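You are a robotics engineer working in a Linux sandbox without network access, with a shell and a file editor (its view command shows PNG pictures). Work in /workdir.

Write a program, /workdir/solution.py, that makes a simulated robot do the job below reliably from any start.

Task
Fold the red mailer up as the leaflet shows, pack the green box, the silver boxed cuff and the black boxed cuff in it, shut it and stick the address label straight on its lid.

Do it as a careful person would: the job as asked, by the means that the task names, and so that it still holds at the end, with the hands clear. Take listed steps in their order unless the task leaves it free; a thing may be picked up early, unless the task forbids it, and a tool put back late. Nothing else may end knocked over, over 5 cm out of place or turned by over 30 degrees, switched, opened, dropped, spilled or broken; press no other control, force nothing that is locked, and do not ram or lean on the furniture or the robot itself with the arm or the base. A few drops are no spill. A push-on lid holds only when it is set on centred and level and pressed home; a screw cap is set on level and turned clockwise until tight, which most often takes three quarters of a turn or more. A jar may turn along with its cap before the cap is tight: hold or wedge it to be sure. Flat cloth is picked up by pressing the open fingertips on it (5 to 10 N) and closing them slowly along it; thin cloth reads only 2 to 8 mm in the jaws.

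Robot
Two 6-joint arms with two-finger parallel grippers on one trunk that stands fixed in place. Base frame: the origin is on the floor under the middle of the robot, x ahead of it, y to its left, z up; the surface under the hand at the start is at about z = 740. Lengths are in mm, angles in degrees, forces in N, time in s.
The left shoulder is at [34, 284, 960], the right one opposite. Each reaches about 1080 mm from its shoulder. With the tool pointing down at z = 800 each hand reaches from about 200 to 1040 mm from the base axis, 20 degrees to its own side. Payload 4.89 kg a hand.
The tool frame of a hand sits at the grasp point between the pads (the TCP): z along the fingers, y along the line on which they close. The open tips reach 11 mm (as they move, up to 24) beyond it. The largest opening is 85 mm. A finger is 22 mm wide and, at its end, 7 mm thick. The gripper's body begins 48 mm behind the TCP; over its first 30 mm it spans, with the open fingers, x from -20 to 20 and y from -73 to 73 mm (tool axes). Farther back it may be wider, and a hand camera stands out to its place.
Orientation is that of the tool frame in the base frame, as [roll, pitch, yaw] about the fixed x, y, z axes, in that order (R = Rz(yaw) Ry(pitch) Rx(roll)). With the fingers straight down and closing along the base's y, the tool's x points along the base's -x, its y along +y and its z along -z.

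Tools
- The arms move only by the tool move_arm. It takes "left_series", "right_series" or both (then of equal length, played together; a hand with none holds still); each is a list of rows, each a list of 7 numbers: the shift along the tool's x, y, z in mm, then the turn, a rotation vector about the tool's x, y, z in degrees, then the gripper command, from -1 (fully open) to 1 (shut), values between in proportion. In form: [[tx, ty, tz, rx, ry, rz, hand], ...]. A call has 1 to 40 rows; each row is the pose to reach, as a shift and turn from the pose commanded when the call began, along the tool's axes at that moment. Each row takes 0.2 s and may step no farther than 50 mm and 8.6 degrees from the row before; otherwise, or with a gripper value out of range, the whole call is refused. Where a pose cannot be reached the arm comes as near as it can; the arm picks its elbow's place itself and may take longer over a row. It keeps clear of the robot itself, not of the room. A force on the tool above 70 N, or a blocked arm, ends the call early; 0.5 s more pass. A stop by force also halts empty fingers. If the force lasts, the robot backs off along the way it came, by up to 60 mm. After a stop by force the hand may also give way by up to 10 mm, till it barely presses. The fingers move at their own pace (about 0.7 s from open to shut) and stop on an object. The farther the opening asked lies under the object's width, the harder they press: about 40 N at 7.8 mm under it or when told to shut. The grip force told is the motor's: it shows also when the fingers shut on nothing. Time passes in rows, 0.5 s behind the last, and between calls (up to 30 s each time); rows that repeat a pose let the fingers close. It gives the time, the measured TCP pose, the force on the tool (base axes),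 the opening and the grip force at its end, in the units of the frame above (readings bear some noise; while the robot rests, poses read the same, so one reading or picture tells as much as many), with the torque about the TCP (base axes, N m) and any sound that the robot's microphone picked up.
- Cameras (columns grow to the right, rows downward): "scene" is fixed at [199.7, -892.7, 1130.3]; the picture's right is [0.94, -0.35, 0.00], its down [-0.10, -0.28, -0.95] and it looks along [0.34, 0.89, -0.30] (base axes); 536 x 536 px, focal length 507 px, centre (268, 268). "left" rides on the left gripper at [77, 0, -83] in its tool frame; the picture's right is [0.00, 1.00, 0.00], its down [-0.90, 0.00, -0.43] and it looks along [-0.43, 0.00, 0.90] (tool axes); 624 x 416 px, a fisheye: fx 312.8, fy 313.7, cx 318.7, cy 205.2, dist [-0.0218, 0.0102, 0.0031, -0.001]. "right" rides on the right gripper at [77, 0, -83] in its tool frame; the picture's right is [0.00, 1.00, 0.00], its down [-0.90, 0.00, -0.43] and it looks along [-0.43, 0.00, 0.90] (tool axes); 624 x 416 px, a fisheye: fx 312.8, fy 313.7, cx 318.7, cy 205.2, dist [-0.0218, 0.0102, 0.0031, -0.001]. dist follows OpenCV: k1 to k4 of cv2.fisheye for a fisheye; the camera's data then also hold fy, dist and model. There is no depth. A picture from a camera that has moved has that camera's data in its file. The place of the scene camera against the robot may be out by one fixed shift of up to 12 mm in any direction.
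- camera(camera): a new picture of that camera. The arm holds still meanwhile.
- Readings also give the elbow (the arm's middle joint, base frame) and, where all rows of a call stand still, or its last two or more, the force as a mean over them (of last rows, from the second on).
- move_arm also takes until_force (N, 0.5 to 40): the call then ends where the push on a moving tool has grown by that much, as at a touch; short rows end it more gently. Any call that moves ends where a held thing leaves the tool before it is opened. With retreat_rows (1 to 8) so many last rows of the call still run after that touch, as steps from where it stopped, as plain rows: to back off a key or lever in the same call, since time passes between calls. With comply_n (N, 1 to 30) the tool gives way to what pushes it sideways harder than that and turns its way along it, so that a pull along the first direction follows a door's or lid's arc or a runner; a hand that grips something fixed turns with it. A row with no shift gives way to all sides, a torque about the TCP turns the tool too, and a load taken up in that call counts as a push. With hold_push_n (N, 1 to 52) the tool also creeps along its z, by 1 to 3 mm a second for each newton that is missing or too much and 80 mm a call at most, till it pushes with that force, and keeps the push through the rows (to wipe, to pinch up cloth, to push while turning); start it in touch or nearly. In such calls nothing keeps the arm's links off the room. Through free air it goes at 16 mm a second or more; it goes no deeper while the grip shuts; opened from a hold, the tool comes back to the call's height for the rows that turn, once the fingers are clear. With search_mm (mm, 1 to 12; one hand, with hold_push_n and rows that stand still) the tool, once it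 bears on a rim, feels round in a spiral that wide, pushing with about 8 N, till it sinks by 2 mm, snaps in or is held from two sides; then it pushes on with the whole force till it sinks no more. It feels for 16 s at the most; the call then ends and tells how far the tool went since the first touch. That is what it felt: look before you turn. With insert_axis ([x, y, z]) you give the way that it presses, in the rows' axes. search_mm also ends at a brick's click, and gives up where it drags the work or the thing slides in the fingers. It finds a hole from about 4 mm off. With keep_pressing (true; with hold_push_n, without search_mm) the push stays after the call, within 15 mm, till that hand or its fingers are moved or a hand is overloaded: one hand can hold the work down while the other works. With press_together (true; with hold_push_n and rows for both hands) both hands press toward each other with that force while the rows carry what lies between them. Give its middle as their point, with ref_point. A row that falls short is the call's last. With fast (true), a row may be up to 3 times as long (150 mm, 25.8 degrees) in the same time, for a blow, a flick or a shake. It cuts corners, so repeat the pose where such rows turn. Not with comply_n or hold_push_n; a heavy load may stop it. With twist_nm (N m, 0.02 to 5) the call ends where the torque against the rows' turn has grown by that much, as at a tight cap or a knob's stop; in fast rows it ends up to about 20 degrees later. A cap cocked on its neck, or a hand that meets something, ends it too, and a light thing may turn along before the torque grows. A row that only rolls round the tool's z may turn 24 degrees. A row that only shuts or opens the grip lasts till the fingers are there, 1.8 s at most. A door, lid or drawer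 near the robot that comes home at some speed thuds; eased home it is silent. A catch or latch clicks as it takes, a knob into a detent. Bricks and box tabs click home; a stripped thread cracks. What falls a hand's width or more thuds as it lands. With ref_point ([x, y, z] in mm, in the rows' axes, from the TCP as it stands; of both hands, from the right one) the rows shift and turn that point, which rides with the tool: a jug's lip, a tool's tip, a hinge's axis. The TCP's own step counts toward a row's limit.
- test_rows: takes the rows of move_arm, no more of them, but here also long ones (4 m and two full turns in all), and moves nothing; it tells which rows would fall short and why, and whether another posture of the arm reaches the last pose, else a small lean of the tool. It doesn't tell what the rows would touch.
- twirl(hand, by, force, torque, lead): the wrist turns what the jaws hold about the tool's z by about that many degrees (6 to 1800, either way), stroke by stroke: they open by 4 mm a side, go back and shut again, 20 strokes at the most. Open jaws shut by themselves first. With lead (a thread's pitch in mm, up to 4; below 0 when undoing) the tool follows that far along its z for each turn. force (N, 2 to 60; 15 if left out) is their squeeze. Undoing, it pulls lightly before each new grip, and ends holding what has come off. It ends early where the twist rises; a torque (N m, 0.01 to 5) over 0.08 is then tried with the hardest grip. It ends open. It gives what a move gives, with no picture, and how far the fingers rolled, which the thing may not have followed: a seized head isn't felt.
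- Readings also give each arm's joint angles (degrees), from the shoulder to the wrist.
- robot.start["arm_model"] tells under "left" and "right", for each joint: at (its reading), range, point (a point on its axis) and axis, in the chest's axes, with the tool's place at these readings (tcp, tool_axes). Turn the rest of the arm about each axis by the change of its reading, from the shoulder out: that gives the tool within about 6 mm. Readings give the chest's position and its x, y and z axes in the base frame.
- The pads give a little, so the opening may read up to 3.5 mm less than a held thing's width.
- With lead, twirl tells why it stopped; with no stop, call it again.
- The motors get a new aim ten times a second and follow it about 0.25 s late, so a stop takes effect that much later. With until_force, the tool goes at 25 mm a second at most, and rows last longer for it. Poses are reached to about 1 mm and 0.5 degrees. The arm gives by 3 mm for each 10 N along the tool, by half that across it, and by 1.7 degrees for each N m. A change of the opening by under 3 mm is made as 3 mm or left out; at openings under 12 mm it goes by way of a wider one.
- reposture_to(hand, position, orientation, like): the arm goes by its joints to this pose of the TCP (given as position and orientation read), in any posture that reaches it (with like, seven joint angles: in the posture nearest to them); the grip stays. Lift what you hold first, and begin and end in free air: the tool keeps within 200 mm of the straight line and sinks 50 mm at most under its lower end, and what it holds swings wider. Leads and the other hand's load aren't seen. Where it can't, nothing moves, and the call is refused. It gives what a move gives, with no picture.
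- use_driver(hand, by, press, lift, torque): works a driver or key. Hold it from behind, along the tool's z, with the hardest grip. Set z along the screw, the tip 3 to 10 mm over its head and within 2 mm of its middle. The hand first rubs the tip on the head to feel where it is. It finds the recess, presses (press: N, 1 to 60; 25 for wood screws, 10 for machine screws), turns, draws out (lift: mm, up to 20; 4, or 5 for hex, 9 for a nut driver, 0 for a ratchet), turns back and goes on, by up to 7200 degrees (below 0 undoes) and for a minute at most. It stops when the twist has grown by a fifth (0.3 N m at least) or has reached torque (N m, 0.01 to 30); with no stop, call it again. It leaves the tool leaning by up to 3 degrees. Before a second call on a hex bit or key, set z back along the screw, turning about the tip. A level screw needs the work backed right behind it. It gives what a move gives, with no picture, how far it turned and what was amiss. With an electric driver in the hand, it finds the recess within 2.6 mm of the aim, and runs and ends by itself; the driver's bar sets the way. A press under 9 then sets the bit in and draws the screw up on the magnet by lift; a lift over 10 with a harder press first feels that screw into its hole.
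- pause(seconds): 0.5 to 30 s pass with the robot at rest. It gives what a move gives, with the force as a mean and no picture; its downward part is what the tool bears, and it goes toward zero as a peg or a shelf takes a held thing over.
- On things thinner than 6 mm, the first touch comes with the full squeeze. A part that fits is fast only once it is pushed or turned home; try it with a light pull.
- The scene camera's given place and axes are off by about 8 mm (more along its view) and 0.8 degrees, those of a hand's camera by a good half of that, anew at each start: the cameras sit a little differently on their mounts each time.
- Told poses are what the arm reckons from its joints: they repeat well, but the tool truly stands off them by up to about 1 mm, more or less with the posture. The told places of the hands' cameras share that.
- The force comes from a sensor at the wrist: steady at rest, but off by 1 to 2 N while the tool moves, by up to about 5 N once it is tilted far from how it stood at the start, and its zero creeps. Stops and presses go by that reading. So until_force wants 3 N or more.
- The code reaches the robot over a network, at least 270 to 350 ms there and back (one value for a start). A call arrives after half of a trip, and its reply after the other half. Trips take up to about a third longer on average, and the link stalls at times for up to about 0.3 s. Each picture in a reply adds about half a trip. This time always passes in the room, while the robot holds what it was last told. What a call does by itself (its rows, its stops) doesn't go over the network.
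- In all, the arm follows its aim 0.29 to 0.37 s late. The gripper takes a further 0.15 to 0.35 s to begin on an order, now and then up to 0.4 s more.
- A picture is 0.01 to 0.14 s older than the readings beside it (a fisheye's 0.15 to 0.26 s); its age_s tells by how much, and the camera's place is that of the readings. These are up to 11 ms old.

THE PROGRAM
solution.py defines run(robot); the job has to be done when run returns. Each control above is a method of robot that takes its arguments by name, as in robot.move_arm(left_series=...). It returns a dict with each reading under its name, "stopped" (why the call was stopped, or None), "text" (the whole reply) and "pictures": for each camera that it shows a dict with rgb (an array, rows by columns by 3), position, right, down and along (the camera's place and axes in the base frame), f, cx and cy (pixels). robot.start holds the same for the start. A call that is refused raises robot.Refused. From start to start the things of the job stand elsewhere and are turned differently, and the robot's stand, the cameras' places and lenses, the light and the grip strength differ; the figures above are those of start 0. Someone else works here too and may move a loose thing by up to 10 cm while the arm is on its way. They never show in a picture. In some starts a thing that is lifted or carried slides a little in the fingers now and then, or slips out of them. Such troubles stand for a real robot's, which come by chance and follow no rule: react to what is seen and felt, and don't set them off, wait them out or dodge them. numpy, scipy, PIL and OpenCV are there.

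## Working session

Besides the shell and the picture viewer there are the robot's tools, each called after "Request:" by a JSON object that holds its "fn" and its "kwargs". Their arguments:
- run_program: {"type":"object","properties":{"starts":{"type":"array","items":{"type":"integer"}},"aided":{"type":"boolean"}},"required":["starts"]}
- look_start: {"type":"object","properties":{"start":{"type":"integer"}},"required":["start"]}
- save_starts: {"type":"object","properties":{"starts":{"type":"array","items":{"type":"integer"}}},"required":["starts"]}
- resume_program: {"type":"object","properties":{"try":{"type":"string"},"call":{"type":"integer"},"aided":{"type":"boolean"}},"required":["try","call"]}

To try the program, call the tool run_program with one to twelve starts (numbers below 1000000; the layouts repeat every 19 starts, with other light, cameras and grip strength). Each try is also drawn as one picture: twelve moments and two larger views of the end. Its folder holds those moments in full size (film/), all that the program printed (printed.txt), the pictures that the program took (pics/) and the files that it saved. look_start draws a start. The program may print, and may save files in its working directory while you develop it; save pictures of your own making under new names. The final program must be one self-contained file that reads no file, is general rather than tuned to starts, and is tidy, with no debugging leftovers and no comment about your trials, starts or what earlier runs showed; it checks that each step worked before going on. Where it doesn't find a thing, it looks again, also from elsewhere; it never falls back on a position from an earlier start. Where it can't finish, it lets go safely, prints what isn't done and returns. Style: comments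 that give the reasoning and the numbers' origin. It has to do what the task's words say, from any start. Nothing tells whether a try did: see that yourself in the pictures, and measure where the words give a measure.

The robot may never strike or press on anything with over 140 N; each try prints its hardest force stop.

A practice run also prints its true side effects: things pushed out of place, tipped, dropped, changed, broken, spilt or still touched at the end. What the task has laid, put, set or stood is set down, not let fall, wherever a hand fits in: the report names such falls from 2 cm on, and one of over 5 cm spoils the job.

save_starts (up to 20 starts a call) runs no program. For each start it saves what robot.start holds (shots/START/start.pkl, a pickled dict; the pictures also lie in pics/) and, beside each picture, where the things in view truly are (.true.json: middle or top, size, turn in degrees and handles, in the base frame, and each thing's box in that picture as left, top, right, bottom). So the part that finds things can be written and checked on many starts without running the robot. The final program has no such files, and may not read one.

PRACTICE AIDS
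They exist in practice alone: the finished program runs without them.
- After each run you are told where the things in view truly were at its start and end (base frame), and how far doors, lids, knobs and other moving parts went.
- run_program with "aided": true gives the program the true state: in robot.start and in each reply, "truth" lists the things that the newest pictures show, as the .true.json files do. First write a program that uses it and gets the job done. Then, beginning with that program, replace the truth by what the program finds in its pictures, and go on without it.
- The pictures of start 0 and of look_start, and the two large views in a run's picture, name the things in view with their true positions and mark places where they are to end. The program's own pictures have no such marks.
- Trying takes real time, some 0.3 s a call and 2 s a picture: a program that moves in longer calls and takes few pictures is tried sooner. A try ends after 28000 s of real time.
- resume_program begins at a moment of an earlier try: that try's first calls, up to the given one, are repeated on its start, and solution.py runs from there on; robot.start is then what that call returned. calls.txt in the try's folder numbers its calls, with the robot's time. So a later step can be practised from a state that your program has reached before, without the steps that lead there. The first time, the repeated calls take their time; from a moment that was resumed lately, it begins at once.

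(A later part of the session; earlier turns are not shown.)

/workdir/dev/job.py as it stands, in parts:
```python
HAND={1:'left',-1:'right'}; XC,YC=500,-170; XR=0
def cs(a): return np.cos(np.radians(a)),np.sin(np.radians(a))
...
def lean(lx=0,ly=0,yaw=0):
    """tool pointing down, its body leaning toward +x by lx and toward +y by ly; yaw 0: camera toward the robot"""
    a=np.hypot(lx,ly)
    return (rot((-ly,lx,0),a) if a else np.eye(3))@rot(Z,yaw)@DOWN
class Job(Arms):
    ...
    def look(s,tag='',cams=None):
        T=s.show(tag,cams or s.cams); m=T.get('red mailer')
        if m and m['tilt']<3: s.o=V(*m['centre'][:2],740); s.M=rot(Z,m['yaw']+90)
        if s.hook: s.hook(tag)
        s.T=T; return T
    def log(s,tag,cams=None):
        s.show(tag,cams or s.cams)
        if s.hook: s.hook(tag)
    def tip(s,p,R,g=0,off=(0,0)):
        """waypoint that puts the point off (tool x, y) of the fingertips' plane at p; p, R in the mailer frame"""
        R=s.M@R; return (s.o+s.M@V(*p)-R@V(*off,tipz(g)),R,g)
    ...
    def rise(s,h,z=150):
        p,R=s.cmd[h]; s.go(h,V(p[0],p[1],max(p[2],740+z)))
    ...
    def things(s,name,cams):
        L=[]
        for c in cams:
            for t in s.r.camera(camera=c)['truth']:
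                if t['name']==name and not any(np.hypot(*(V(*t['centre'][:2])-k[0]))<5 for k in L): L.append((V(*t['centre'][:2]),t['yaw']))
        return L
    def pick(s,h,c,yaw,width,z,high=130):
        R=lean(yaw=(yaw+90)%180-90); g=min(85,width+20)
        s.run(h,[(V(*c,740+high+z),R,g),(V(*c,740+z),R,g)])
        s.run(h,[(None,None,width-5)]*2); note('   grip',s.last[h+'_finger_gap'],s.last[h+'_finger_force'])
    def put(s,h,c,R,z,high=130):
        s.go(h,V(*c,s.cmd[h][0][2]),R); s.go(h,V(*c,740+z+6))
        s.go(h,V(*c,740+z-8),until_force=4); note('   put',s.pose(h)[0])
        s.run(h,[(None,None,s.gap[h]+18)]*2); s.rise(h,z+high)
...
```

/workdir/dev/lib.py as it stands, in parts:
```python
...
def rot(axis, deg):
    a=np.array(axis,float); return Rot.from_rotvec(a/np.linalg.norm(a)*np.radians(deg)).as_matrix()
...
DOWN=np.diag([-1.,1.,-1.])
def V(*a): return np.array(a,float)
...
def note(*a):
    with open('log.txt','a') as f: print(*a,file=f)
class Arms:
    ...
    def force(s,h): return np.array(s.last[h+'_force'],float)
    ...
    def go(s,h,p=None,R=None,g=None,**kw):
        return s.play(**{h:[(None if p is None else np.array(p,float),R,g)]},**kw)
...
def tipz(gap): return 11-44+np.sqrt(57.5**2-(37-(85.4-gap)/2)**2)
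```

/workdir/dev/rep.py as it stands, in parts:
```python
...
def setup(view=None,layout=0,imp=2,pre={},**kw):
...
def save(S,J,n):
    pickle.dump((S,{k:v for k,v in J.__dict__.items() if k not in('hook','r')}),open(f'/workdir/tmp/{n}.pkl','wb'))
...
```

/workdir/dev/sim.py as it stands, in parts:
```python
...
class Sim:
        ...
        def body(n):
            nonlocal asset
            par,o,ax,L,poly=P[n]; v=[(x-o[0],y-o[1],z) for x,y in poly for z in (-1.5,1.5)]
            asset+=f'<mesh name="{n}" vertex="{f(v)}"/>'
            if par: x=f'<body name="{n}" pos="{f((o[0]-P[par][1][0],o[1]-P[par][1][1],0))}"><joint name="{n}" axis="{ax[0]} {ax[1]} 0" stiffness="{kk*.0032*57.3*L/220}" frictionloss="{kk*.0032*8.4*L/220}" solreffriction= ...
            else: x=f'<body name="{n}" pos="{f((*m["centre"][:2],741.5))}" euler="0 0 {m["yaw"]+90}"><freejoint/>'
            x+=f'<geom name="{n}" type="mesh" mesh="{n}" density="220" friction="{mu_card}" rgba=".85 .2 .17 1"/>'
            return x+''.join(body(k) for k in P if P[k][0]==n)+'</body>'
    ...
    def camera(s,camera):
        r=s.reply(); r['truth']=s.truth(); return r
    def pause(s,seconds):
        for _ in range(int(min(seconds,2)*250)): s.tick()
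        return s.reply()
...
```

View /workdir/tmp/a.png

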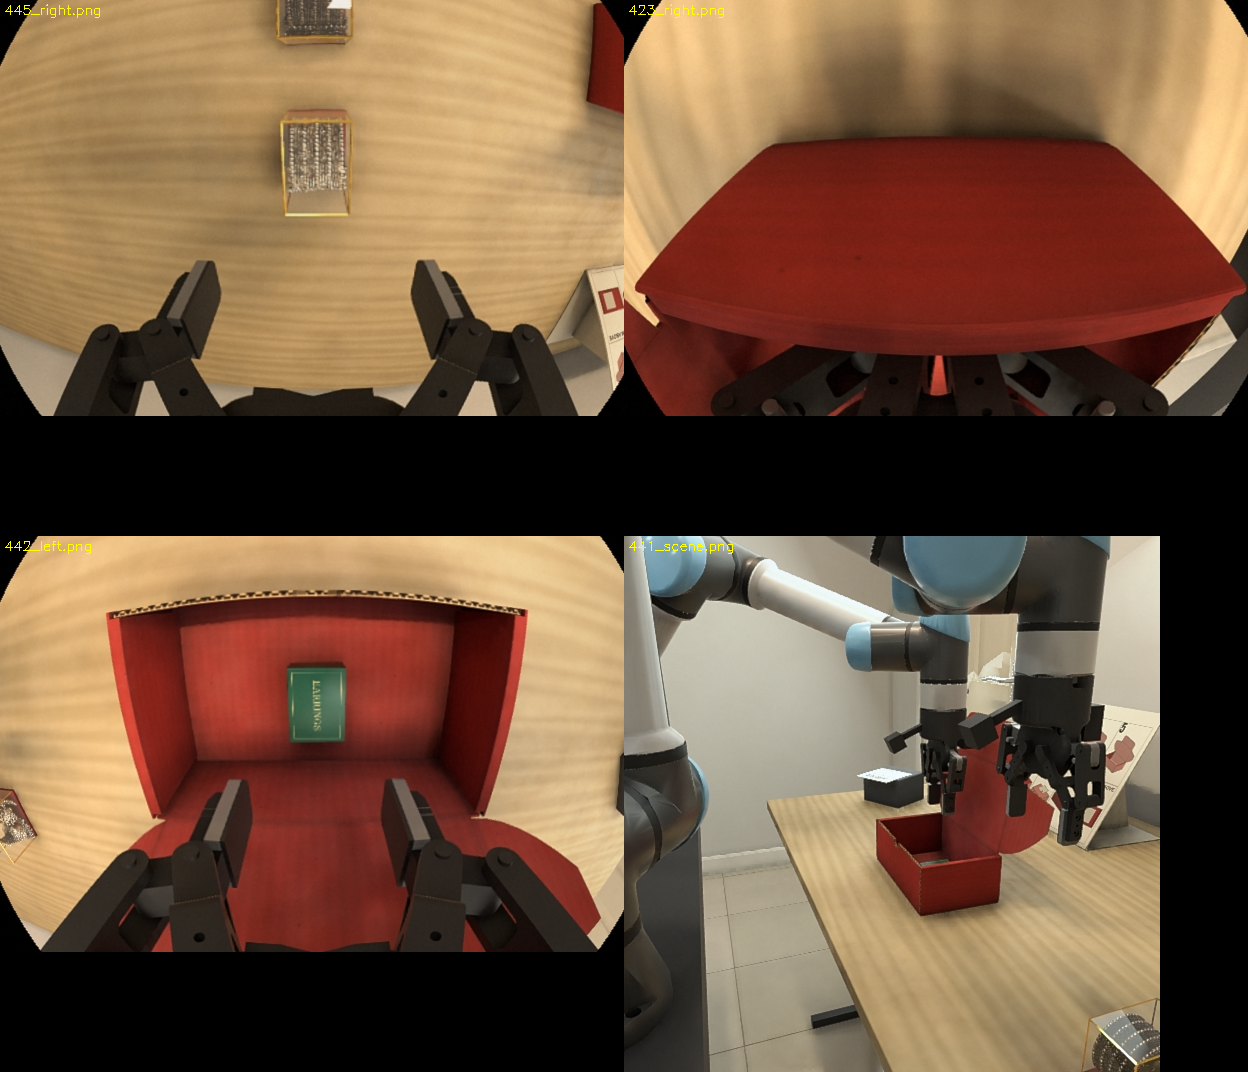

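```bash
cd /workdir; cat > tmp/e.py <<'E'
def run(robot,J=None):
    J=Job(robot); J.gap['right']=85
    for k in range(2):
        T=robot.camera(camera='right')['truth']; print([(t['centre'],t['yaw']) for t in T if 'cuff' in t['name']])
    c=V(691,-631)
    for z in (928,880,850,835,825,815,798):
        r=J.go('right',V(*c,z),DOWN,78); T=robot.camera(camera='right')['truth']
        print(z,r['time_s'],r['right_position'],r['right_force'],r['right_joint angles'],[(t['centre'],t['yaw']) for t in T if 'cuff' in t['name']])
E
cat dev/lib.py dev/job.py tmp/e.py > solution.py
```

```text
(no output)
```

Request:
{"fn": "resume_program", "kwargs": {"try": "045_start0", "call": 396, "aided": true}}

```text
start 0: the program ran to its end; ended at 542 s after 16 calls; force stops 0; side effects: po silver is still touched; picture: runs/046_start0/film.png
truly, at the start (base frame, mm): red mailer middle [531.0, -30.0, 741.0], turned -89.0 degrees; green box middle [397.0, 284.0, 751.0], turned -23.0 degrees; red mailer inside top [535.0, -30.0, 743.0], turned -89.0 degrees; boxed cuff middle [547.0, -377.0, 774.0], turned 65.0 degrees; boxed cuff middle [730.0, -280.0, 774.0], turned -57.0 degrees; address label middle [614.0, 282.0, 815.0], turned -61.0 degrees; red mailer right inner wall middle [537.0, -268.0, 741.0], turned to 0.0 degrees (shut 90.0, open 0.0); label feeder middle [643.0, 298.0, 777.0], turned -61.0 degrees; red mailer right wall top middle [536.0, -226.0, 741.0], turned to 0.0 degrees (shut 90.0, open 0.0); red mailer left back ear middle [632.0, 113.0, 741.0], turned to 0.0 degrees (shut 90.0, open 0.0); red mailer right outer wall middle [535.0, -183.0, 741.0], turned to -0.0 degrees (shut 90.0, open 0.0); red mailer left lid wing middle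 [738.0, 107.0, 741.0], turned to 0.0 degrees (shut 90.0, open 0.0); red mailer left wall top middle [526.0, 166.0, 741.0], turned to 0.0 degrees (shut 90.0, open 0.0); red mailer left inner wall middle [525.0, 208.0, 741.0], turned to 0.0 degrees (shut 90.0, open 0.0); red mailer right front ear middle [430.0, -173.0, 741.0], turned to -0.0 degrees (shut 90.0, open 0.0); red mailer left outer wall middle [527.0, 123.0, 741.0], turned to -0.0 degrees (shut 90.0, open 0.0)
truly, at the end (base frame, mm): red mailer middle [543.0, -165.0, 741.0], turned -92.0 degrees; green box middle [554.0, -165.0, 754.0], turned -2.0 degrees; red mailer inside top [547.0, -165.0, 743.0], turned -92.0 degrees; boxed cuff middle [679.0, -690.0, 782.0], turned 2.0 degrees; boxed cuff middle [541.0, -631.0, 774.0], turned 0.0 degrees; address label middle [614.0, 282.0, 815.0], turned -61.0 degrees; red mailer left wall top middle [547.0, -55.0, 820.0], turned to 93.1 degrees (shut 90.0, open 0.0); red mailer left lid wing middle [628.0, -36.0, 884.0], turned to 0.0 degrees (shut 90.0, open 0.0); red mailer left outer wall middle [547.0, -51.0, 781.0], turned to 89.7 degrees (shut 90.0, open 0.0); red mailer left inner wall middle [547.0, -58.0, 781.0], turned to 86.3 degrees (shut 90.0, open 0.0); label feeder middle [643.0, 298.0, 777.0], turned -61.0 degrees; red mailer right lid wing middle [632.0, -296.0, 882.0], turned to -27.7 degrees (shut 90.0, open 0.0); red mailer front wall middle [477.0, -162.0, 781.0], turned to 90.7 degrees (shut 90.0, open 0.0); red mailer right outer wall middle [539.0, -278.0, 781.0], turned to 89.7 degrees (shut 90.0, open 0.0); red mailer right wall top middle [539.0, -275.0, 820.0], turned to 93.9 degrees (shut 90.0, open 0.0); red mailer tuck flap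 middle [643.0, -168.0, 983.0], turned to -0.7 degrees (shut 90.0, open 0.0)
truly, parts that move: red mailer right inner wall turns from 90 (shut) to 0 (open) degrees: 0 at the start, 0 to 85.6 on the way, 85.6 at the end; red mailer right wall top turns from 90 (shut) to 0 (open) degrees: 0 at the start, 0 to 93.9 on the way, 93.9 at the end; red mailer left back ear turns from 90 (shut) to 0 (open) degrees: 0 at the start, 0 to 0 on the way, 0 at the end; red mailer right outer wall turns from 90 (shut) to 0 (open) degrees: -0 at the start, -0 to 89.7 on the way, 89.7 at the end; red mailer left lid wing turns from 90 (shut) to 0 (open) degrees: 0 at the start, 0 to 0 on the way, 0 at the end; red mailer left wall top turns from 90 (shut) to 0 (open) degrees: 0 at the start, 0 to 93.1 on the way, 93.1 at the end; red mailer left inner wall turns from 90 (shut) to 0 (open) degrees: 0 at the start, 0 to 86.3 on the way, 86.3 at the end; red mailer right front ear turns from 90 (shut) to 0 (open) degrees: -0 at the start, -0 to -0 on the way, -0 at the end
[([691.0, -631.0, 774.0], 0.0), ([541.0, -631.0, 774.0], 0.0)]
[([691.0, -631.0, 774.0], 0.0), ([541.0, -631.0, 774.0], 0.0)]
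928 530.7 [691.1, -631.0, 927.9] [0.4, -0.2, 0.3] [-30.1, 27.6, 0.0, 87.6, 115.3, 89.9, -30.0] [([691.0, -631.0, 774.0], 0.0), ([541.0, -631.0, 774.0], 0.0)]
880 532.5 [690.5, -630.3, 879.8] [0.6, -0.7, -0.1] [-30.1, 30.6, 0.0, 90.8, 121.5, 89.9, -30.0] [([691.0, -631.0, 774.0], 0.0), ([541.0, -631.0, 774.0], 0.0)]
850 534.1 [691.3, -631.0, 850.6] [0.0, 0.0, 0.1] [-30.1, 32.8, 0.0, 92.2, 125.1, 89.9, -30.0] [([679.0, -705.0, 774.0], 2.0), ([541.0, -631.0, 774.0], 0.0)]
835 535.9 [691.1, -630.9, 835.1] [0.2, -0.2, 0.8] [-30.1, 34.0, 0.0, 92.8, 127.0, 89.9, -30.0] [([679.0, -705.0, 774.0], 2.0), ([541.0, -631.0, 774.0], 0.0)]
825 537.6 [691.2, -630.9, 825.1] [-0.5, 0.5, 0.1] [-30.1, 34.8, 0.0, 93.2, 128.2, 89.9, -30.0] [([679.0, -705.0, 774.0], 2.0), ([541.0, -631.0, 774.0], 0.0)]
815 539.3 [691.1, -631.9, 818.7] [-1.3, -0.3, 7.3] [-30.0, 35.4, 0.0, 93.6, 129.5, 90.4, -29.8] [([679.0, -702.0, 776.0], 2.0), ([541.0, -631.0, 774.0], 0.0)]
798 540.9 [691.1, -630.9, 801.0] [-0.6, 0.6, 7.0] [-30.0, 36.9, 0.0, 94.2, 131.5, 90.2, -29.9] [([679.0, -690.0, 782.0], 2.0), ([541.0, -631.0, 774.0], 0.0)]
```

```bash
cd /workdir; python3 - <<'E'
s=open('dev/job.py').read()
a=s.index("    def pick(s,h"); b=s.index("    def put(s,h")
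s=s[:a]+'''    def pick(s,h,name,c,width,top,z):
        """z: height of the fingertips while gripping"""
        g=min(85,width+24)
        for k in range(6):
            c,yaw=min(s.things(name,(h,)),key=lambda k:np.linalg.norm(k[0]-c))
            R=lean(yaw=(yaw+90)%180-90); at=lambda z:(V(*c,740+z+tipz(width)),R,g)
            if np.linalg.norm(s.cmd[h][0]-at(top+15)[0])>3:
                if k: s.rise(h,top+70)
                s.run(h,[(V(*c,s.cmd[h][0][2]),R,g),at(top+15)],step=25); continue
            if s.run(h,[at(z)],until_force=4)['stopped']: continue
            s.run(h,[(None,None,width-6)]*2); note('   grip',s.last[h+'_finger_gap'],s.last[h+'_finger_force']); return
        raise RuntimeError('no grip')
'''+s[b:]
s+='''    def lidpt(s,th,a,y=0,d=0):
        c,sn=cs(th); return V(66.5-a*sn-d*c,y,80.5+a*c-d*sn)
    def hold_lid(s,sd,n=20):
        """the hand of the far side pinches the tuck flap from above while the wing of side sd is folded"""
        o=HAND[-sd]; th=s.T['lid']['now']+s.T['back wall']['now']-90
        at=lambda th,a,g=0:s.tip(s.lidpt(th,a,0),rot(Y,-th)@lean(0,-sd*12,sd*90))[:2]+(g,)
        s.rise(o,330); s.run(o,[at(th,240,85),at(th,165,85)]); s.run(o,[(None,None,20)]); s.run(o,[(None,None,0),(None,)])
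        s.run(o,[at(0,165)],step=10)
        s.run(o,[(None,)]*6,hold_push_n=n,keep_pressing=True,insert_axis=[float(v) for v in s.cmd[o][1].T@-Z])
    def wing(s,sd,top=175,start=-45):
        h=HAND[sd]; H=s.lidpt(0,65,sd*102)
        def at(a,r=50,up=0):
            c,sn=cs(a); d=V(-sn,sd*c,0); nrm=V(c,sd*sn,0)
            R=lean(np.interp(a,[-40,0,90,180],[25,14,0,-15]),sd*50); n=R.T@nrm
            return s.tip(H+d*r+nrm*(1.5+11*abs(n[0])+7*abs(n[1]))+Z*up,R)
        if start<0: s.run(h,[at(0,140,100),at(start,100),at(start,55)])
        s.run(h,[at(a) for a in np.linspace(start,top,int((top-start)/12)+2)[1:]]+[(None,)],step=30); s.log('Max')
        s.run(h,[at(a) for a in (150,125,100,80,60,40)],step=30); s.log('Rest')
'''
open('dev/job.py','w').write(s)
E
cat > tmp/e.py <<'E'
def weigh(J,h):
    J.last=J.r.pause(seconds=.6); return J.force(h)[2]
def run(robot,J=None):
    J=Job(robot); J.gap['right']=85; J.cams=('scene','left'); J.look('start')
    for y,p in ((54,V(690,-630)),(-54,V(540,-630))):
        J.go('right',V(*p,960),DOWN,85)
        w=weigh(J,'right'); J.pick('right','boxed cuff',p,58,68,40); J.rise('right',170); print('cuff',weigh(J,'right')-w)
        J.go('right',J.o+J.M@V(5,-230,170))
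        J.put('right',(J.o+J.M@V(11,y,0))[:2],J.M@DOWN,43+tipz(58),110); J.look('cuff',('right',))
        J.go('right',J.o+J.M@V(-10,-230,171))
    J.go('right',J.o+J.M@V(-10,-50,300)); J.cams=('scene','left','right'); J.look('Packed')
    J.hold_lid(1); J.look('Held'); J.go('left',None,None,0)
    J.wing(1,150); J.wing(1,170,40); J.wing(1,180,40); J.wing(1,190,40)
E
cat dev/lib.py dev/job.py tmp/e.py > solution.py
```

```text
(no output)
```

Request:
{"fn": "resume_program", "kwargs": {"try": "045_start0", "call": 396, "aided": true}}

```text
start 0: the program ran to its end; ended at 653 s after 86 calls; force stops 0; side effects: po mailer flap is still touched; picture: runs/047_start0/film.png
truly, at the start (base frame, mm): red mailer middle [531.0, -30.0, 741.0], turned -89.0 degrees; green box middle [397.0, 284.0, 751.0], turned -23.0 degrees; red mailer inside top [535.0, -30.0, 743.0], turned -89.0 degrees; boxed cuff middle [547.0, -377.0, 774.0], turned 65.0 degrees; boxed cuff middle [730.0, -280.0, 774.0], turned -57.0 degrees; address label middle [614.0, 282.0, 815.0], turned -61.0 degrees; red mailer right inner wall middle [537.0, -268.0, 741.0], turned to 0.0 degrees (shut 90.0, open 0.0); label feeder middle [643.0, 298.0, 777.0], turned -61.0 degrees; red mailer right wall top middle [536.0, -226.0, 741.0], turned to 0.0 degrees (shut 90.0, open 0.0); red mailer left back ear middle [632.0, 113.0, 741.0], turned to 0.0 degrees (shut 90.0, open 0.0); red mailer right outer wall middle [535.0, -183.0, 741.0], turned to -0.0 degrees (shut 90.0, open 0.0); red mailer left lid wing middle [738.0, 107.0, 741.0], turned to 0.0 degrees (shut 90.0, open 0.0); red mailer left wall top middle [526.0, 166.0, 741.0], turned to 0.0 degrees (shut 90.0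, open 0.0); red mailer left inner wall middle [525.0, 208.0, 741.0], turned to 0.0 degrees (shut 90.0, open 0.0); red mailer right front ear middle [430.0, -173.0, 741.0], turned to -0.0 degrees (shut 90.0, open 0.0); red mailer left outer wall middle [527.0, 123.0, 741.0], turned to -0.0 degrees (shut 90.0, open 0.0)
truly, at the end (base frame, mm): red mailer middle [556.0, -164.0, 775.0], turned -93.0 degrees; green box middle [594.0, -167.0, 767.0], turned -3.0 degrees; red mailer inside top [560.0, -164.0, 774.0], turned -93.0 degrees; boxed cuff middle [596.0, -113.0, 794.0], turned -3.0 degrees; boxed cuff middle [590.0, -221.0, 794.0], turned -3.0 degrees; address label middle [614.0, 282.0, 815.0], turned -61.0 degrees; red mailer tuck flap middle [611.0, -167.0, 967.0], turned to -18.4 degrees (shut 90.0, open 0.0); red mailer left wall top middle [601.0, -56.0, 843.0], turned to 93.1 degrees (shut 90.0, open 0.0); red mailer left lid wing middle [616.0, -85.0, 862.0], turned to 131.3 degrees (shut 90.0, open 0.0); red mailer left outer wall middle [582.0, -52.0, 809.0], turned to 89.7 degrees (shut 90.0, open 0.0); red mailer left inner wall middle [581.0, -59.0, 809.0], turned to 86.4 degrees (shut 90.0, open 0.0); red mailer lid middle [633.0, -168.0, 869.0], turned to 51.5 degrees (shut 90.0, open 0.0); red mailer right lid wing middle [639.0, -297.0, 874.0], turned to -27.6 degrees (shut 90.0, open 0.0); red mailer front wall middle [519.0, -162.0, 842.0], turned to 90.6 degrees (shut 90.0, open 0.0); red mailer right wall top middle [590.0, -276.0, 843.0], turned to 93.8 degrees (shut 90.0, open 0.0); red mailer right inner wall middle [570.0, -271.0, 809.0], turned to 85.7 degrees (shut 90.0, open 0.0)
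truly, parts that move: red mailer right inner wall turns from 90 (shut) to 0 (open) degrees: 0 at the start, 0 to 85.7 on the way, 85.7 at the end; red mailer right wall top turns from 90 (shut) to 0 (open) degrees: 0 at the start, 0 to 93.9 on the way, 93.8 at the end; red mailer left back ear turns from 90 (shut) to 0 (open) degrees: 0 at the start, 0 to 89.6 on the way, 89.6 at the end; red mailer right outer wall turns from 90 (shut) to 0 (open) degrees: -0 at the start, -0 to 89.7 on the way, 89.7 at the end; red mailer left lid wing turns from 90 (shut) to 0 (open) degrees: 0 at the start, 0 to 172 on the way, 131.3 at the end; red mailer left wall top turns from 90 (shut) to 0 (open) degrees: 0 at the start, 0 to 93.1 on the way, 93.1 at the end; red mailer left inner wall turns from 90 (shut) to 0 (open) degrees: 0 at the start, 0 to 86.4 on the way, 86.4 at the end; red mailer right front ear turns from 90 (shut) to 0 (open) degrees: -0 at the start, -0 to -0 on the way, -0 at the end
cuff -1.7
cuff -2.0
Packed 595.4 | ([543.0, -165.0, 741.0], -92.0, 0) bw=89 fw=91 lwt=93 l=-10 riw=86 rlw=-28 row=90 rwt=94 tf=-1 | F [-1.  -0.3  0.6] [ 0.7 -0.4 -0.5]
Held 609.9 | ([543.0, -164.0, 741.0], -92.0, 0) bw=91 liw=86 lwt=93 l=-2 riw=86 rlw=-28 row=90 rwt=94 tf=1 | F [-0.2 -0.4  0.5] [ 1.3 -2.  19.4]
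Max 621.6 | ([543.0, -164.0, 741.0], -92.0, 0) bw=91 fw=91 lfe=90 liw=86 llw=146 low=90 lwt=93 l=-2 rlw=-28 rwt=94 tf=2 | F [-1.1  3.2  0.4] [ 1.7 -1.3 19.1]
Rest 625.2 | ([543.0, -164.0, 741.0], -92.0, 0) bw=91 fw=91 lfe=90 liw=86 llw=81 low=90 lwt=93 l=-2 rlw=-28 rwt=94 tf=2 | F [-0.1  2.   0.1] [ 0.9 -2.2 19.6]
Max 630.0 | ([543.0, -164.0, 741.0], -92.0, 0) bw=91 fw=91 lfe=90 liw=86 llw=168 low=90 lwt=93 l=-2 rlw=-28 rwt=94 tf=2 | F [-0.5  2.7  0.2] [ 1.7 -1.5 19. ]
Rest 633.7 | ([543.0, -164.0, 741.0], -92.0, 0) bw=91 fw=91 lfe=90 liw=86 llw=94 low=90 lwt=93 l=-2 rlw=-28 rwt=94 tf=2 | F [ 0.5  1.5 -0.1] [ 0.8 -1.4 18.9]
Max 638.8 | ([544.0, -164.0, 742.0], -92.0, 0) bw=89 fw=91 lfe=90 liw=86 llw=172 low=90 lwt=93 rlw=-28 rwt=94 tf=2 | F [-7.2  7.3  0.6] [ 5.7 -1.4 20.2]
Rest 642.4 | ([544.0, -164.0, 741.0], -92.0, 0) bw=90 fw=91 lfe=90 liw=86 llw=100 low=90 lwt=93 l=-1 rlw=-28 rwt=94 tf=1 | F [0.4 1.9 0.1] [ 1.5 -2.4 19.6]
Max 647.6 | ([551.0, -164.0, 766.0], -93.0, 21) bw=88 fw=91 lfe=90 liw=86 llw=170 low=90 lwt=93 l=37 rlw=-28 rwt=94 tf=-13 | F [-3.9  3.1 -2.4] [ 3.3 -2.3 15.4]
Rest 651.5 | ([556.0, -164.0, 775.0], -93.0, 30) fw=91 lfe=90 liw=86 llw=131 low=90 lwt=93 l=52 riw=86 rlw=-28 rwt=94 tf=-18 | F [0.1 2.3 0.1] [ 1.7 -3.  11.2]
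```

```bash
cd /workdir; sed -n 150,230p dev/sim.py; cat dev/kin.py; grep -n "move_arm" runs/047_start0/calls.txt | sed -n '1,200p' | awk '{printf "%s@%s ",$1,$2}' | tail -c 900; grep -n "Packed\|Held" runs/047_start0/log.txt | cut -c1-40
```

```text
        for k in ('arm_model','chest axes','chest position'): r[k]=s.st[k]
        for h,H in s.H.items():
            r[h+'_position']=list(H['now'][0]); r[h+'_orientation']=list(Rot.from_matrix(H['now'][1]).as_euler('xyz',degrees=True))
            r[h+'_force']=list(H['F']); r[h+'_ft_torque']=list(H['T']); r[h+'_finger_gap']=H['gap']; r[h+'_finger_force']=abs(H['gf']); r[h+'_joint angles']=list(np.insert(H['q'],2,0))
        return r
    def truth(s):
        T=[]; d=s.d
        for n,b,size in [('red mailer','floor',None)]+s.things:
            R=d.body(b).xmat.reshape(3,3)
            T.append(dict(name=n,centre=list((d.body(b).xpos*1000).round(1).tolist()),size=size,yaw=round(float(np.degrees(np.arctan2(R[1,0],R[0,0])))-90*(b=='floor'),1),tilt=round(float(np.degrees(np.arccos(min(1,R[2,2])))))))
        for n in s.hinges: T.append(dict(name='red mailer '+n,now=s.ang(n),pivot=list(d.joint(n).xanchor*1000),axis=list(d.joint(n).xaxis)))
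        return T
    def camera(s,camera):
        r=s.reply(); r['truth']=s.truth(); return r
    def pause(s,seconds):
        for _ in range(int(min(seconds,2)*250)): s.tick()
        return s.reply()
    def move_arm(s,left_series=None,right_series=None,until_force=None,hold_push_n=None,keep_pressing=False,insert_axis=(0,0,1),**kw):
        S={h:np.array(r,float) for h,r in (('left',left_series),('right',right_series)) if r is not None}
        base={h:(s.H[h]['p'].copy(),s.H[h]['R'].copy(),s.H[h]['F'].copy()) for h in S}; stop=None
        prev={h:np.zeros(7) for h in S}; creep={h:np.zeros(3) for h in S}
        for h in S: s.H[h]['keep']=None
        for i in range(len(next(iter(S.values())))):
            n=50
            for h in S:
                dl=np.linalg.norm(S[h][i,:3]-prev[h][:3])
                if dl>50.01: raise Refused('step')
                if until_force: n=max(n,int(dl/25*250))
                s.H[h]['g']=(1-S[h][i,6])/2*85
                if np.abs(S[h][i,:6]-prev[h][:6]).max()<1e-6: n=max(n,int(abs(s.H[h]['g']-s.H[h]['ag'])/.5))
            for k in range(1,n+1):
                for h in S:
                    H=s.H[h]; p0,R0,F0=base[h]; r=prev[h]+(S[h][i]-prev[h])*k/n
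                    if hold_push_n:
                        ax=R0@np.array(insert_axis,float); creep[h]+=ax*np.clip(hold_push_n+H['F']@ax,-8,8)*2*.004
                    H['p']=p0+R0@r[:3]+creep[h]; H['R']=R0@Rot.from_rotvec(r[3:6],degrees=True).as_matrix()
                    dr=R0@(S[h][i,:3]-prev[h][:3])
                    if until_force and dr@dr>1e-6 and -(H['F']-F0)@dr/np.linalg.norm(dr)>until_force: stop='the force changed by as much as was asked'
                    if np.linalg.norm(H['F'])>70: stop='force above 70'
                s.tick()
                if stop: break
            prev={h:S[h][i] for h in S}; s.row_end()
            if s.view: s.snap()
            if stop: break
        for h in S:
            H=s.H[h]
            if stop: H['p'],H['R']=H['now'][0].copy(),H['now'][1].copy(); H['ap']=H['p'].copy()
            if hold_push_n and keep_pressing: H['keep']=(base[h][1]@np.array(insert_axis,float),hold_push_n)
        for _ in range(125): s.tick()
        s.row_end()
        return s.reply(stop)
    def render(s,az=-60,el=25,at=(0,0,70),dist=900,fov=420,size=(330,260)):
        o=s.d.body('floor').xpos*1000+at; a,e=np.radians([az,el]); fw=-np.array([np.cos(e)*np.cos(a),np.cos(e)*np.sin(a),np.sin(e)])
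        rt=np.cross(fw,[0,0,1]); rt/=np.linalg.norm(rt); dn=np.cross(fw,rt); w,h=size; k=fov/dist/w
        u,v=np.meshgrid((np.arange(w)-w/2)*k,(np.arange(h)-h/2)*k); D=fw+u[...,None]*rt+v[...,None]*dn; D/=np.linalg.norm(D,axis=2)[...,None]
        ids=np.zeros(w*h,np.int32); ds=np.zeros(w*h); nm=np.zeros(w*h*3); c=(o-fw*dist)/1000
        adr=s.m.body_bvhadr.copy(); s.m.body_bvhadr[:]=-1; mujoco.mj_multiRay(s.m,s.d,c,D.ravel(),np.array([1,0,0,0,0,0],np.uint8),1,-1,ids,ds,nm,w*h,5.); s.m.body_bvhadr[:]=adr
        ids=ids.reshape(h,w); sh=.45+.55*np.abs(nm.reshape(h,w,3)@(np.array([.35,-.5,.79])))
        im=s.m.geom_rgba[ids][...,2::-1]*sh[...,None]; im[ids<0]=1
        im[1:][ids[1:]!=ids[:-1]]*=.45; im[:,1:][ids[:,1:]!=ids[:,:-1]]*=.45
        return (im*255).astype(np.uint8)
    def snap(s,tag='',**kw):
        im=s.render(**{**(s.view or {}),**kw}); cv2.putText(im,tag,(3,12),0,.45,(200,0,0),1); s.film.append(im)
    def sheet(s,fn='/workdir/tmp/a.png',nc=4):
        F=s.film+[s.film[0]*0]*(-len(s.film)%nc); cv2.imwrite(fn,np.vstack([np.hstack(F[i:i+nc]) for i in range(0,len(F),nc)])); s.film=[]
import numpy as np
from scipy.spatial.transform import Rotation as Rot
class Kin:
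    """FK/IK of one arm from start['arm_model'] (mm, degrees)."""
    def __init__(s,start,h):
        m=start['arm_model'][h]; k=[0,1,3,4,5,6]
        C=np.array(start['chest axes']).T; c=np.array(start['chest position'])
        s.at=np.array(m['at'])[k]; s.range=np.array(m['range'])[k]
        s.pt=np.array(m['point'])[k]@C.T+c; s.ax=np.array(m['axis'])[k]@C.T; s.ax/=np.linalg.norm(s.ax,axis=1)[:,None]
        s.tcp=C@m['tcp']+c; s.R=C@np.array(m['tool_axes']).T
    def fk(s,q):
        R=np.eye(3); t=np.zeros(3); P=[]; A=[]
        Rs=Rot.from_rotvec(s.ax*np.radians(q-s.at)[:,None]).as_matrix()
        for p,a,Ri in zip(s.pt,s.ax,Rs):
            P.append(R@p+t); A.append(R@a); t=t+R@(p-Ri@p); R=R@Ri
        return R@s.tcp+t,R@s.R,np.array(P),np.array(A)
    def ik(s,p,R,q):
        q=np.array(q,float)
        for _ in range(40):
            p0,R0,P,A=s.fk(q); e=np.r_[p-p0,200*Rot.from_matrix(R@R0.T).as_rotvec()]
            if np.abs(e).max()<.05: break
            J=np.vstack([np.cross(A,p0-P).T,200*A.T])
            d=np.degrees(J.T@np.linalg.solve(J@J.T+4*np.eye(6),e)); d*=min(1,15/np.abs(d).max())
            q=np.clip(q+d,*s.range.T)
        return q,np.abs(e).max()
    def capsules(s,q):
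        p,R,P,A=s.fk(q); u=(P[1]-P[0]); u/=np.linalg.norm(u); z=R[:,2]
        C=P[5]-z*100; v=C-P[4]; v/=np.linalg.norm(v); w=P[4]-P[3]; w/=np.linalg.norm(w)
        return [(P[1],P[2]+u*131,55),(P[2]+u*131,P[2],58),(P[2],P[3],40),(P[3]-w*20,P[4],42),(P[4]-v*20,C,42),(C-z*15,C+z*75,42)]
9.1 289:289@401.2 293:293@404.4 294:294@405.6 295:295@409.8 296:296@411.6 297:297@413.4 298:298@415.5 302:302@418.9 303:303@420.6 304:304@422.2 305:305@423.4 306:306@424.5 307:307@425.7 308:308@426.9 309:309@428.1 310:310@429.3 311:311@430.9 315:315@434.8 316:316@436.2 320:320@440.6 324:324@444.6 328:328@448.5 332:332@451.4 336:336@454.6 343:343@460.7 347:347@464.1 348:348@466.7 352:352@469.9 353:353@472.5 357:357@475.9 358:358@478.5 362:362@481.7 366:366@484.4 367:367@486.9 371:371@489.9 377:377@494.2 378:378@495.6 379:379@499.0 382:382@504.1 383:383@506.9 384:384@508.7 386:386@513.5 387:387@515.2 388:388@516.6 389:389@518.1 390:390@519.9 393:393@523.8 394:394@525.9 399:399@530.0 402:402@534.2 404:404@535.9 405:405@537.8 407:407@541.0 408:408@543.9 409:409@545.4 411:411@549.6 412:412@552.2 413:413@553.8 414:414@555.3 415:415@557.4 416:416@559.0 418:418@562.1 419:419@565.4 422:422@569.7 35:Packed 595.4 | ([543.0, -165.0, 741.0
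42:Held 609.9 | ([543.0, -164.0, 741.0],
```

```bash
cd /workdir; grep " 595.4 s" runs/047_start0/calls.txt; python3 - <<'E'
s=open('dev/job.py').read()
a=s.index("    def hold_lid(s")
s=s[:a]+'''    def on_tuck(s,sd,th,ph,g=0,a=32,out=0):
        o=HAND[-sd]; psi=12 if sd>0 else 35; Q=rot(Y,-th-ph); R=Q@lean(0,-sd*psi,90)
        p=s.lidpt(th,129.5,0 if sd>0 else 5)+Q@Z*a-R[:,2]*out
        return s.tip(p,R)[:2]+(g,)
    def hold_lid(s,sd,n=20):
        """the hand of the far side pinches the tuck flap from above while the wing of side sd is folded"""
        o=HAND[-sd]; th=s.T['lid']['now']+s.T['back wall']['now']-90; at=lambda *a,**k:s.on_tuck(sd,*a,**k)
        s.rise(o,330); s.run(o,[at(th,0,85,out=80),at(th,0,85)]); s.run(o,[(None,None,20)]); s.run(o,[(None,None,0),(None,)])
        s.run(o,[at(0,0)],step=10)
        s.run(o,[(None,)]*6,hold_push_n=n,keep_pressing=True,insert_axis=[float(v) for v in s.cmd[o][1].T@-Z])
    def free_lid(s,sd):
        o=HAND[-sd]; s.run(o,[s.on_tuck(sd,0,0)]); s.run(o,[(None,None,60),(None,)]); s.run(o,[s.on_tuck(sd,0,0,60,out=90)])
    def wing(s,sd,top=170,start=-45):
        h=HAND[sd]; H=s.lidpt(0,65,sd*102)
        def at(a,r=50,up=0):
            c,sn=cs(a); d=V(-sn,sd*c,0); nrm=V(c,sd*sn,0)
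            R=lean(np.interp(a,[-40,0,90,180],[25,14,0,-15]),sd*50); n=R.T@nrm
            return s.tip(H+d*r+nrm*(1.5+11*abs(n[0])+7*abs(n[1]))+Z*up,R)
        if start<0: s.rise(h,240); s.run(h,[at(0,160,100),at(start,110),at(start,55)])
        s.run(h,[at(a) for a in np.linspace(start,top,int((top-start)/12)+2)[1:]]+[(None,)],step=30); s.log('Max')
        s.run(h,[at(a) for a in (150,125,100,80,60)]+[at(35,100,40)],step=30); s.log('Rest')
    def tuck(s,top=112):
        at=lambda *a,**k:s.on_tuck(-1,*a,**k)
        s.run('left',[at(0,0),at(-10,0),at(-18,10)]+[at(-20,a) for a in np.linspace(20,top,10)]); s.log('Tuck max')
        s.run('left',[at(-18,90),at(-15,75),at(-12,58)]); s.run('left',[(None,None,50),(None,)]); s.log('open')
        s.run('left',[at(-12,58,50,out=90)]); s.look('Tuck rest')
    def vee(s,th,ph,D=40,tilt=None,y=0):
        """open jaws astride the corner between lid and tuck flap; fingertips D below the corner"""
        al=(180-ph)/2; R=rot(Y,al-th)@lean(0,0,-90); g=2*(D*np.tan(np.radians(al))+1.5/cs(al)[0])
        return s.tip(s.lidpt(th,129.5,y)+R[:,2]*D,R,g)
    def shut(s):
        h='left'; th=s.T['lid']['now']+s.T['back wall']['now']-90
        def front(th,ph,a,tilt,g=85):
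            Q=rot(Y,-th-ph); return s.tip(s.lidpt(th,129.5)+Q@V(1.5,0,a),lean(tilt,0,-90),g,(0,SG*g/2))
        def rear(th,a,tilt,g=85): return s.tip(s.lidpt(th,a,0,-1.5),lean(tilt,0,-90),g,(0,-SG*g/2))
        SG=np.sign(lean(0,0,-90)[:,1]@-X)
        s.rise(h,330); s.run(h,[(None,s.M@DOWN,85),s.tip((20,0,340),lean(0,0,-90),85)])
        s.run(h,[front(th,30,75,0),front(th,55,52,0)]); s.log('above')
        s.run(h,[front(th+5,75,50,5),front(0,90,48,15),front(5,105,48,22)]); s.log('105')
        s.run(h,[s.vee(10,110),s.vee(15,115)]); s.log('vee')
        s.run(h,[s.vee(t,116) for t in (20,25,30,35,40)]); s.log('40')
        s.run(h,[s.vee(t,116) for t in (45,50,55,58,61,63)]); s.log('63')
        s.run(h,[rear(65,84,-28,62),rear(68,88,-20,75),rear(72,95,-10),rear(80,100,0),rear(88,100,0),rear(92,100,0),(None,)]); s.log('down')
        s.run(h,[rear(88,100,0),rear(80,100,0),rear(70,100,0)]); s.rise(h,200); s.look('Shut')
'''
open('dev/job.py','w').write(s)
E
cat > tmp/t.py <<'E'
exec(open('/workdir/dev/rep.py').read())
S,J=setup(dict(az=-100,el=12,at=(0,0,140),fov=560),imp=4,pre=dict(at=(543,-165),bw=90,fw=90,lbe=90,rbe=90,lfe=90,rfe=90,low=90,row=90,lwt=90,rwt=90,liw=90,riw=90,l=-10))
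S.m.body('floor').mass[0]+=.39
J.go('right',V(520,-400,1000),DOWN,0); J.go('left',V(420,150,980),DOWN,0); J.look('start')
J.hold_lid(1); J.look('Held'); J.wing(1); J.free_lid(1); J.go('right',V(520,-420,1060),DOWN,0); J.look('free')
J.hold_lid(-1); J.look('Held'); J.wing(-1); J.go('right',V(520,-480,1000),DOWN,0); save(S,J,'wings')
J.tuck(); save(S,J,'tuck'); J.shut()
E
cd tmp; time python3 t.py | cut -c1-250
```

```text
436 595.4 s move_arm
       [('left front ear/left outer wall', 0.4), ('right front ear/right outer wall', 0.4), ('left back ear/left outer wall', 0.3), ('left back ear/left wall top', 0.4), ('right back ear/right outer wall', 0.3), ('right back ear/right wall top', 0.4)
Held 12.12399999999872 | ([543.0, -165.4, 741.5], -90.1, 0) bw=89 fw=90 lbe=90 lfe=90 liw=90 low=90 lwt=90 l=1 rbe=90 rfe=90 riw=90 row=90 rwt=90 | F [-0.  0.  0.] [-0.1  1.  15.5]
       [('left front ear/left outer wall', 0.4), ('right front ear/right outer wall', 0.4), ('right pad1/tuck flap', 71.6), ('right pad-1/tuck flap', 71.5), ('left back ear/left wall top', 0.8), ('right back ear/right wall top', 0.8)]
Max 20.224000000001734 | ([543.0, -167.6, 741.5], -90.0, 0) bw=89 fw=90 lbe=90 lfe=90 liw=90 llw=167 low=90 lwt=90 l=2 rbe=90 rfe=90 riw=90 row=90 rwt=90 | F [-5.   2.8  0.4] [ 2.4 -3.7 20.1]
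       [('left front ear/left outer wall', 0.5), ('right front ear/right outer wall', 0.4), ('right palm2/tuck flap', 19.8), ('right pad1/tuck flap', 38.6), ('right pad-1/tuck flap', 41.4), ('left pad-1/left lid wing', 5.6), ('left back ear/left oute
   notes [('touch right palm2/tuck flap', 30.6)]
Rest 22.3240000000043 | ([543.3, -167.2, 741.5], -90.1, 0) bw=89 fw=90 lbe=90 lfe=90 liw=90 llw=92 low=90 lwt=90 l=2 rbe=90 rfe=90 riw=90 row=90 rwt=90 tf=-1 | F [-0.  0.  0.] [-0.1 -0.7 20. ]
       [('left front ear/left outer wall', 0.5), ('right front ear/right outer wall', 0.4), ('right palm2/tuck flap', 20.6), ('right pad1/tuck flap', 40.8), ('right pad-1/tuck flap', 39.2), ('left back ear/left outer wall', 0.4), ('left back ear/left
   notes [('touch right palm2/tuck flap', 20.6)]
       [('left front ear/left outer wall', 0.5), ('right front ear/right outer wall', 0.3), ('left back ear/left outer wall', 0.5), ('left back ear/left wall top', 0.4), ('right back ear/right outer wall', 0.5), ('right back ear/right wall top', 0.4)
   notes [('touch right palm2/tuck flap', 6.4)]
Held 37.12400000000418 | ([547.1, -166.1, 741.5], -90.0, 0) bw=89 fw=90 lbe=90 lfe=90 liw=90 llw=92 low=90 lwt=90 l=2 rbe=90 rfe=90 riw=90 row=90 rwt=90 tf=-1 | F [-0.1 -0.4 19. ] [-0.  0. -0.]
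       [('left front ear/left outer wall', 0.5), ('right front ear/right outer wall', 0.3), ('left pad1/tuck flap', 34.7), ('left pad-1/tuck flap', 33.9), ('left back ear/left outer wall', 0.3), ('left back ear/left wall top', 0.9), ('right back ear/
Max 45.2239999999853 | ([546.8, -164.0, 741.6], -89.9, 0) bw=89 fw=90 lbe=90 lfe=90 liw=90 llw=92 low=90 lwt=90 l=2 rbe=90 rfe=90 riw=90 rlw=167 row=90 rwt=90 | F [ 2.3  4.8 20.1] [-5.  -2.5  0.7]
       [('left front ear/left outer wall', 0.5), ('right front ear/right outer wall', 0.3), ('left palm2/tuck flap', 19.9), ('left pad1/tuck flap', 38.3), ('left pad-1/tuck flap', 41.6), ('right pad1/right lid wing', 5.5), ('left back ear/left outer 
   notes [('touch left palm2/tuck flap', 28.3)]
Rest 47.32399999998041 | ([547.0, -164.4, 741.5], -90.0, 0) bw=89 fw=90 lbe=90 lfe=90 liw=90 llw=92 low=90 lwt=90 l=2 rbe=90 rfe=90 riw=90 rlw=92 row=90 rwt=90 tf=-1 | F [-0.1  1.1 20.1] [-0. -0.  0.]
       [('left front ear/left outer wall', 0.5), ('right front ear/right outer wall', 0.3), ('left palm2/tuck flap', 20.7), ('left pad1/tuck flap', 39.2), ('left pad-1/tuck flap', 40.8), ('left back ear/left outer wall', 0.3), ('left back ear/left wa
   notes [('touch left palm2/tuck flap', 27.8)]
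Tuck max 54.323999999964094 | ([548.9, -163.5, 741.4], -91.0, 0) bw=92 fw=89 lbe=90 lfe=90 liw=90 llw=92 low=90 lwt=90 l=-19 rbe=90 rfe=90 riw=90 rlw=92 row=90 rwt=90 tf=113 | F [14.3  2.8 57.4] [ 0. -0.  0.]
       [('left front ear/left outer wall', 0.5), ('right front ear/right outer wall', 0.3), ('back wall/left wall top', 5.9), ('back wall/right wall top', 5.9), ('left pad1/tuck flap', 11.1), ('left pad-1/tuck flap', 63.8), ('left back ear/left outer
   notes [('touch left palm2/tuck flap', 21.1)]
       [('left front ear/left outer wall', 0.5), ('right front ear/right outer wall', 0.3), ('left back ear/left wall top', 0.5), ('right back ear/right wall top', 0.5)]
Tuck rest 58.42399999995454 | ([546.3, -162.3, 741.7], -91.2, 0) bw=89 fw=89 lbe=90 lfe=90 liw=90 llw=92 low=90 lwt=90 l=-7 rbe=90 rfe=90 riw=90 rlw=92 row=90 rwt=90 tf=58 | F [-0.  0.  0.] [-0.  0.  0.]
       [('left front ear/left outer wall', 0.5), ('right front ear/right outer wall', 0.3), ('left back ear/left outer wall', 0.2), ('left back ear/left wall top', 0.5), ('right back ear/right outer wall', 0.2), ('right back ear/right wall top', 0.5)
       [('left front ear/left outer wall', 0.5), ('right front ear/right outer wall', 0.3), ('left back ear/left outer wall', 0.3), ('left back ear/left wall top', 0.6), ('right back ear/right outer wall', 0.5), ('right back ear/right wall top', 0.6)
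       [('left front ear/left outer wall', 0.5), ('right front ear/right outer wall', 0.3), ('left pad-1/tuck flap', 6.6), ('left back ear/left outer wall', 0.2), ('left back ear/left wall top', 1.7), ('right back ear/right outer wall', 0.5), ('right
       [('left front ear/left outer wall', 0.5), ('right front ear/right outer wall', 0.3), ('left pad-1/tuck flap', 7.2), ('left back ear/left outer wall', 0.3), ('left back ear/left wall top', 2.5), ('right back ear/right outer wall', 0.5), ('right
       [('left front ear/left outer wall', 0.5), ('right front ear/right outer wall', 0.3), ('left pad1/lid', 2.2), ('left pad-1/tuck flap', 5.2), ('left back ear/left outer wall', 0.1), ('left back ear/left wall top', 1.4), ('right back ear/right ou
       [('left front ear/left outer wall', 0.5), ('right front ear/right outer wall', 0.3), ('left pad1/lid', 2.4), ('left pad-1/tuck flap', 5.0), ('left back ear/left outer wall', 0.2), ('left back ear/left wall top', 0.5), ('right back ear/right ou
       [('front wall/tuck flap', 4.0), ('left front ear/left outer wall', 0.1), ('left front ear/left wall top', 2.4), ('right front ear/right wall top', 2.4), ('left pad1/lid', 3.6), ('right back ear/right outer wall', 0.1)]
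Shut 75.42399999999608 | ([544.5, -162.1, 741.6], -91.3, 0) bw=91 fw=89 lbe=90 lfe=90 liw=90 llw=92 low=90 lwt=90 l=90 rbe=90 rfe=90 riw=90 rlw=92 row=90 rwt=90 tf=90 | F [0.  0.  0.1] [ 0. -0.  0.]
       [('front wall/tuck flap', 2.8), ('left front ear/left outer wall', 0.3), ('left front ear/left wall top', 1.5), ('right front ear/right outer wall', 0.3), ('right front ear/right wall top', 1.5), ('left back ear/left outer wall', 0.3), ('right
   notes []
real	0m17.226s
user	0m17.211s
sys	0m0.124s
```

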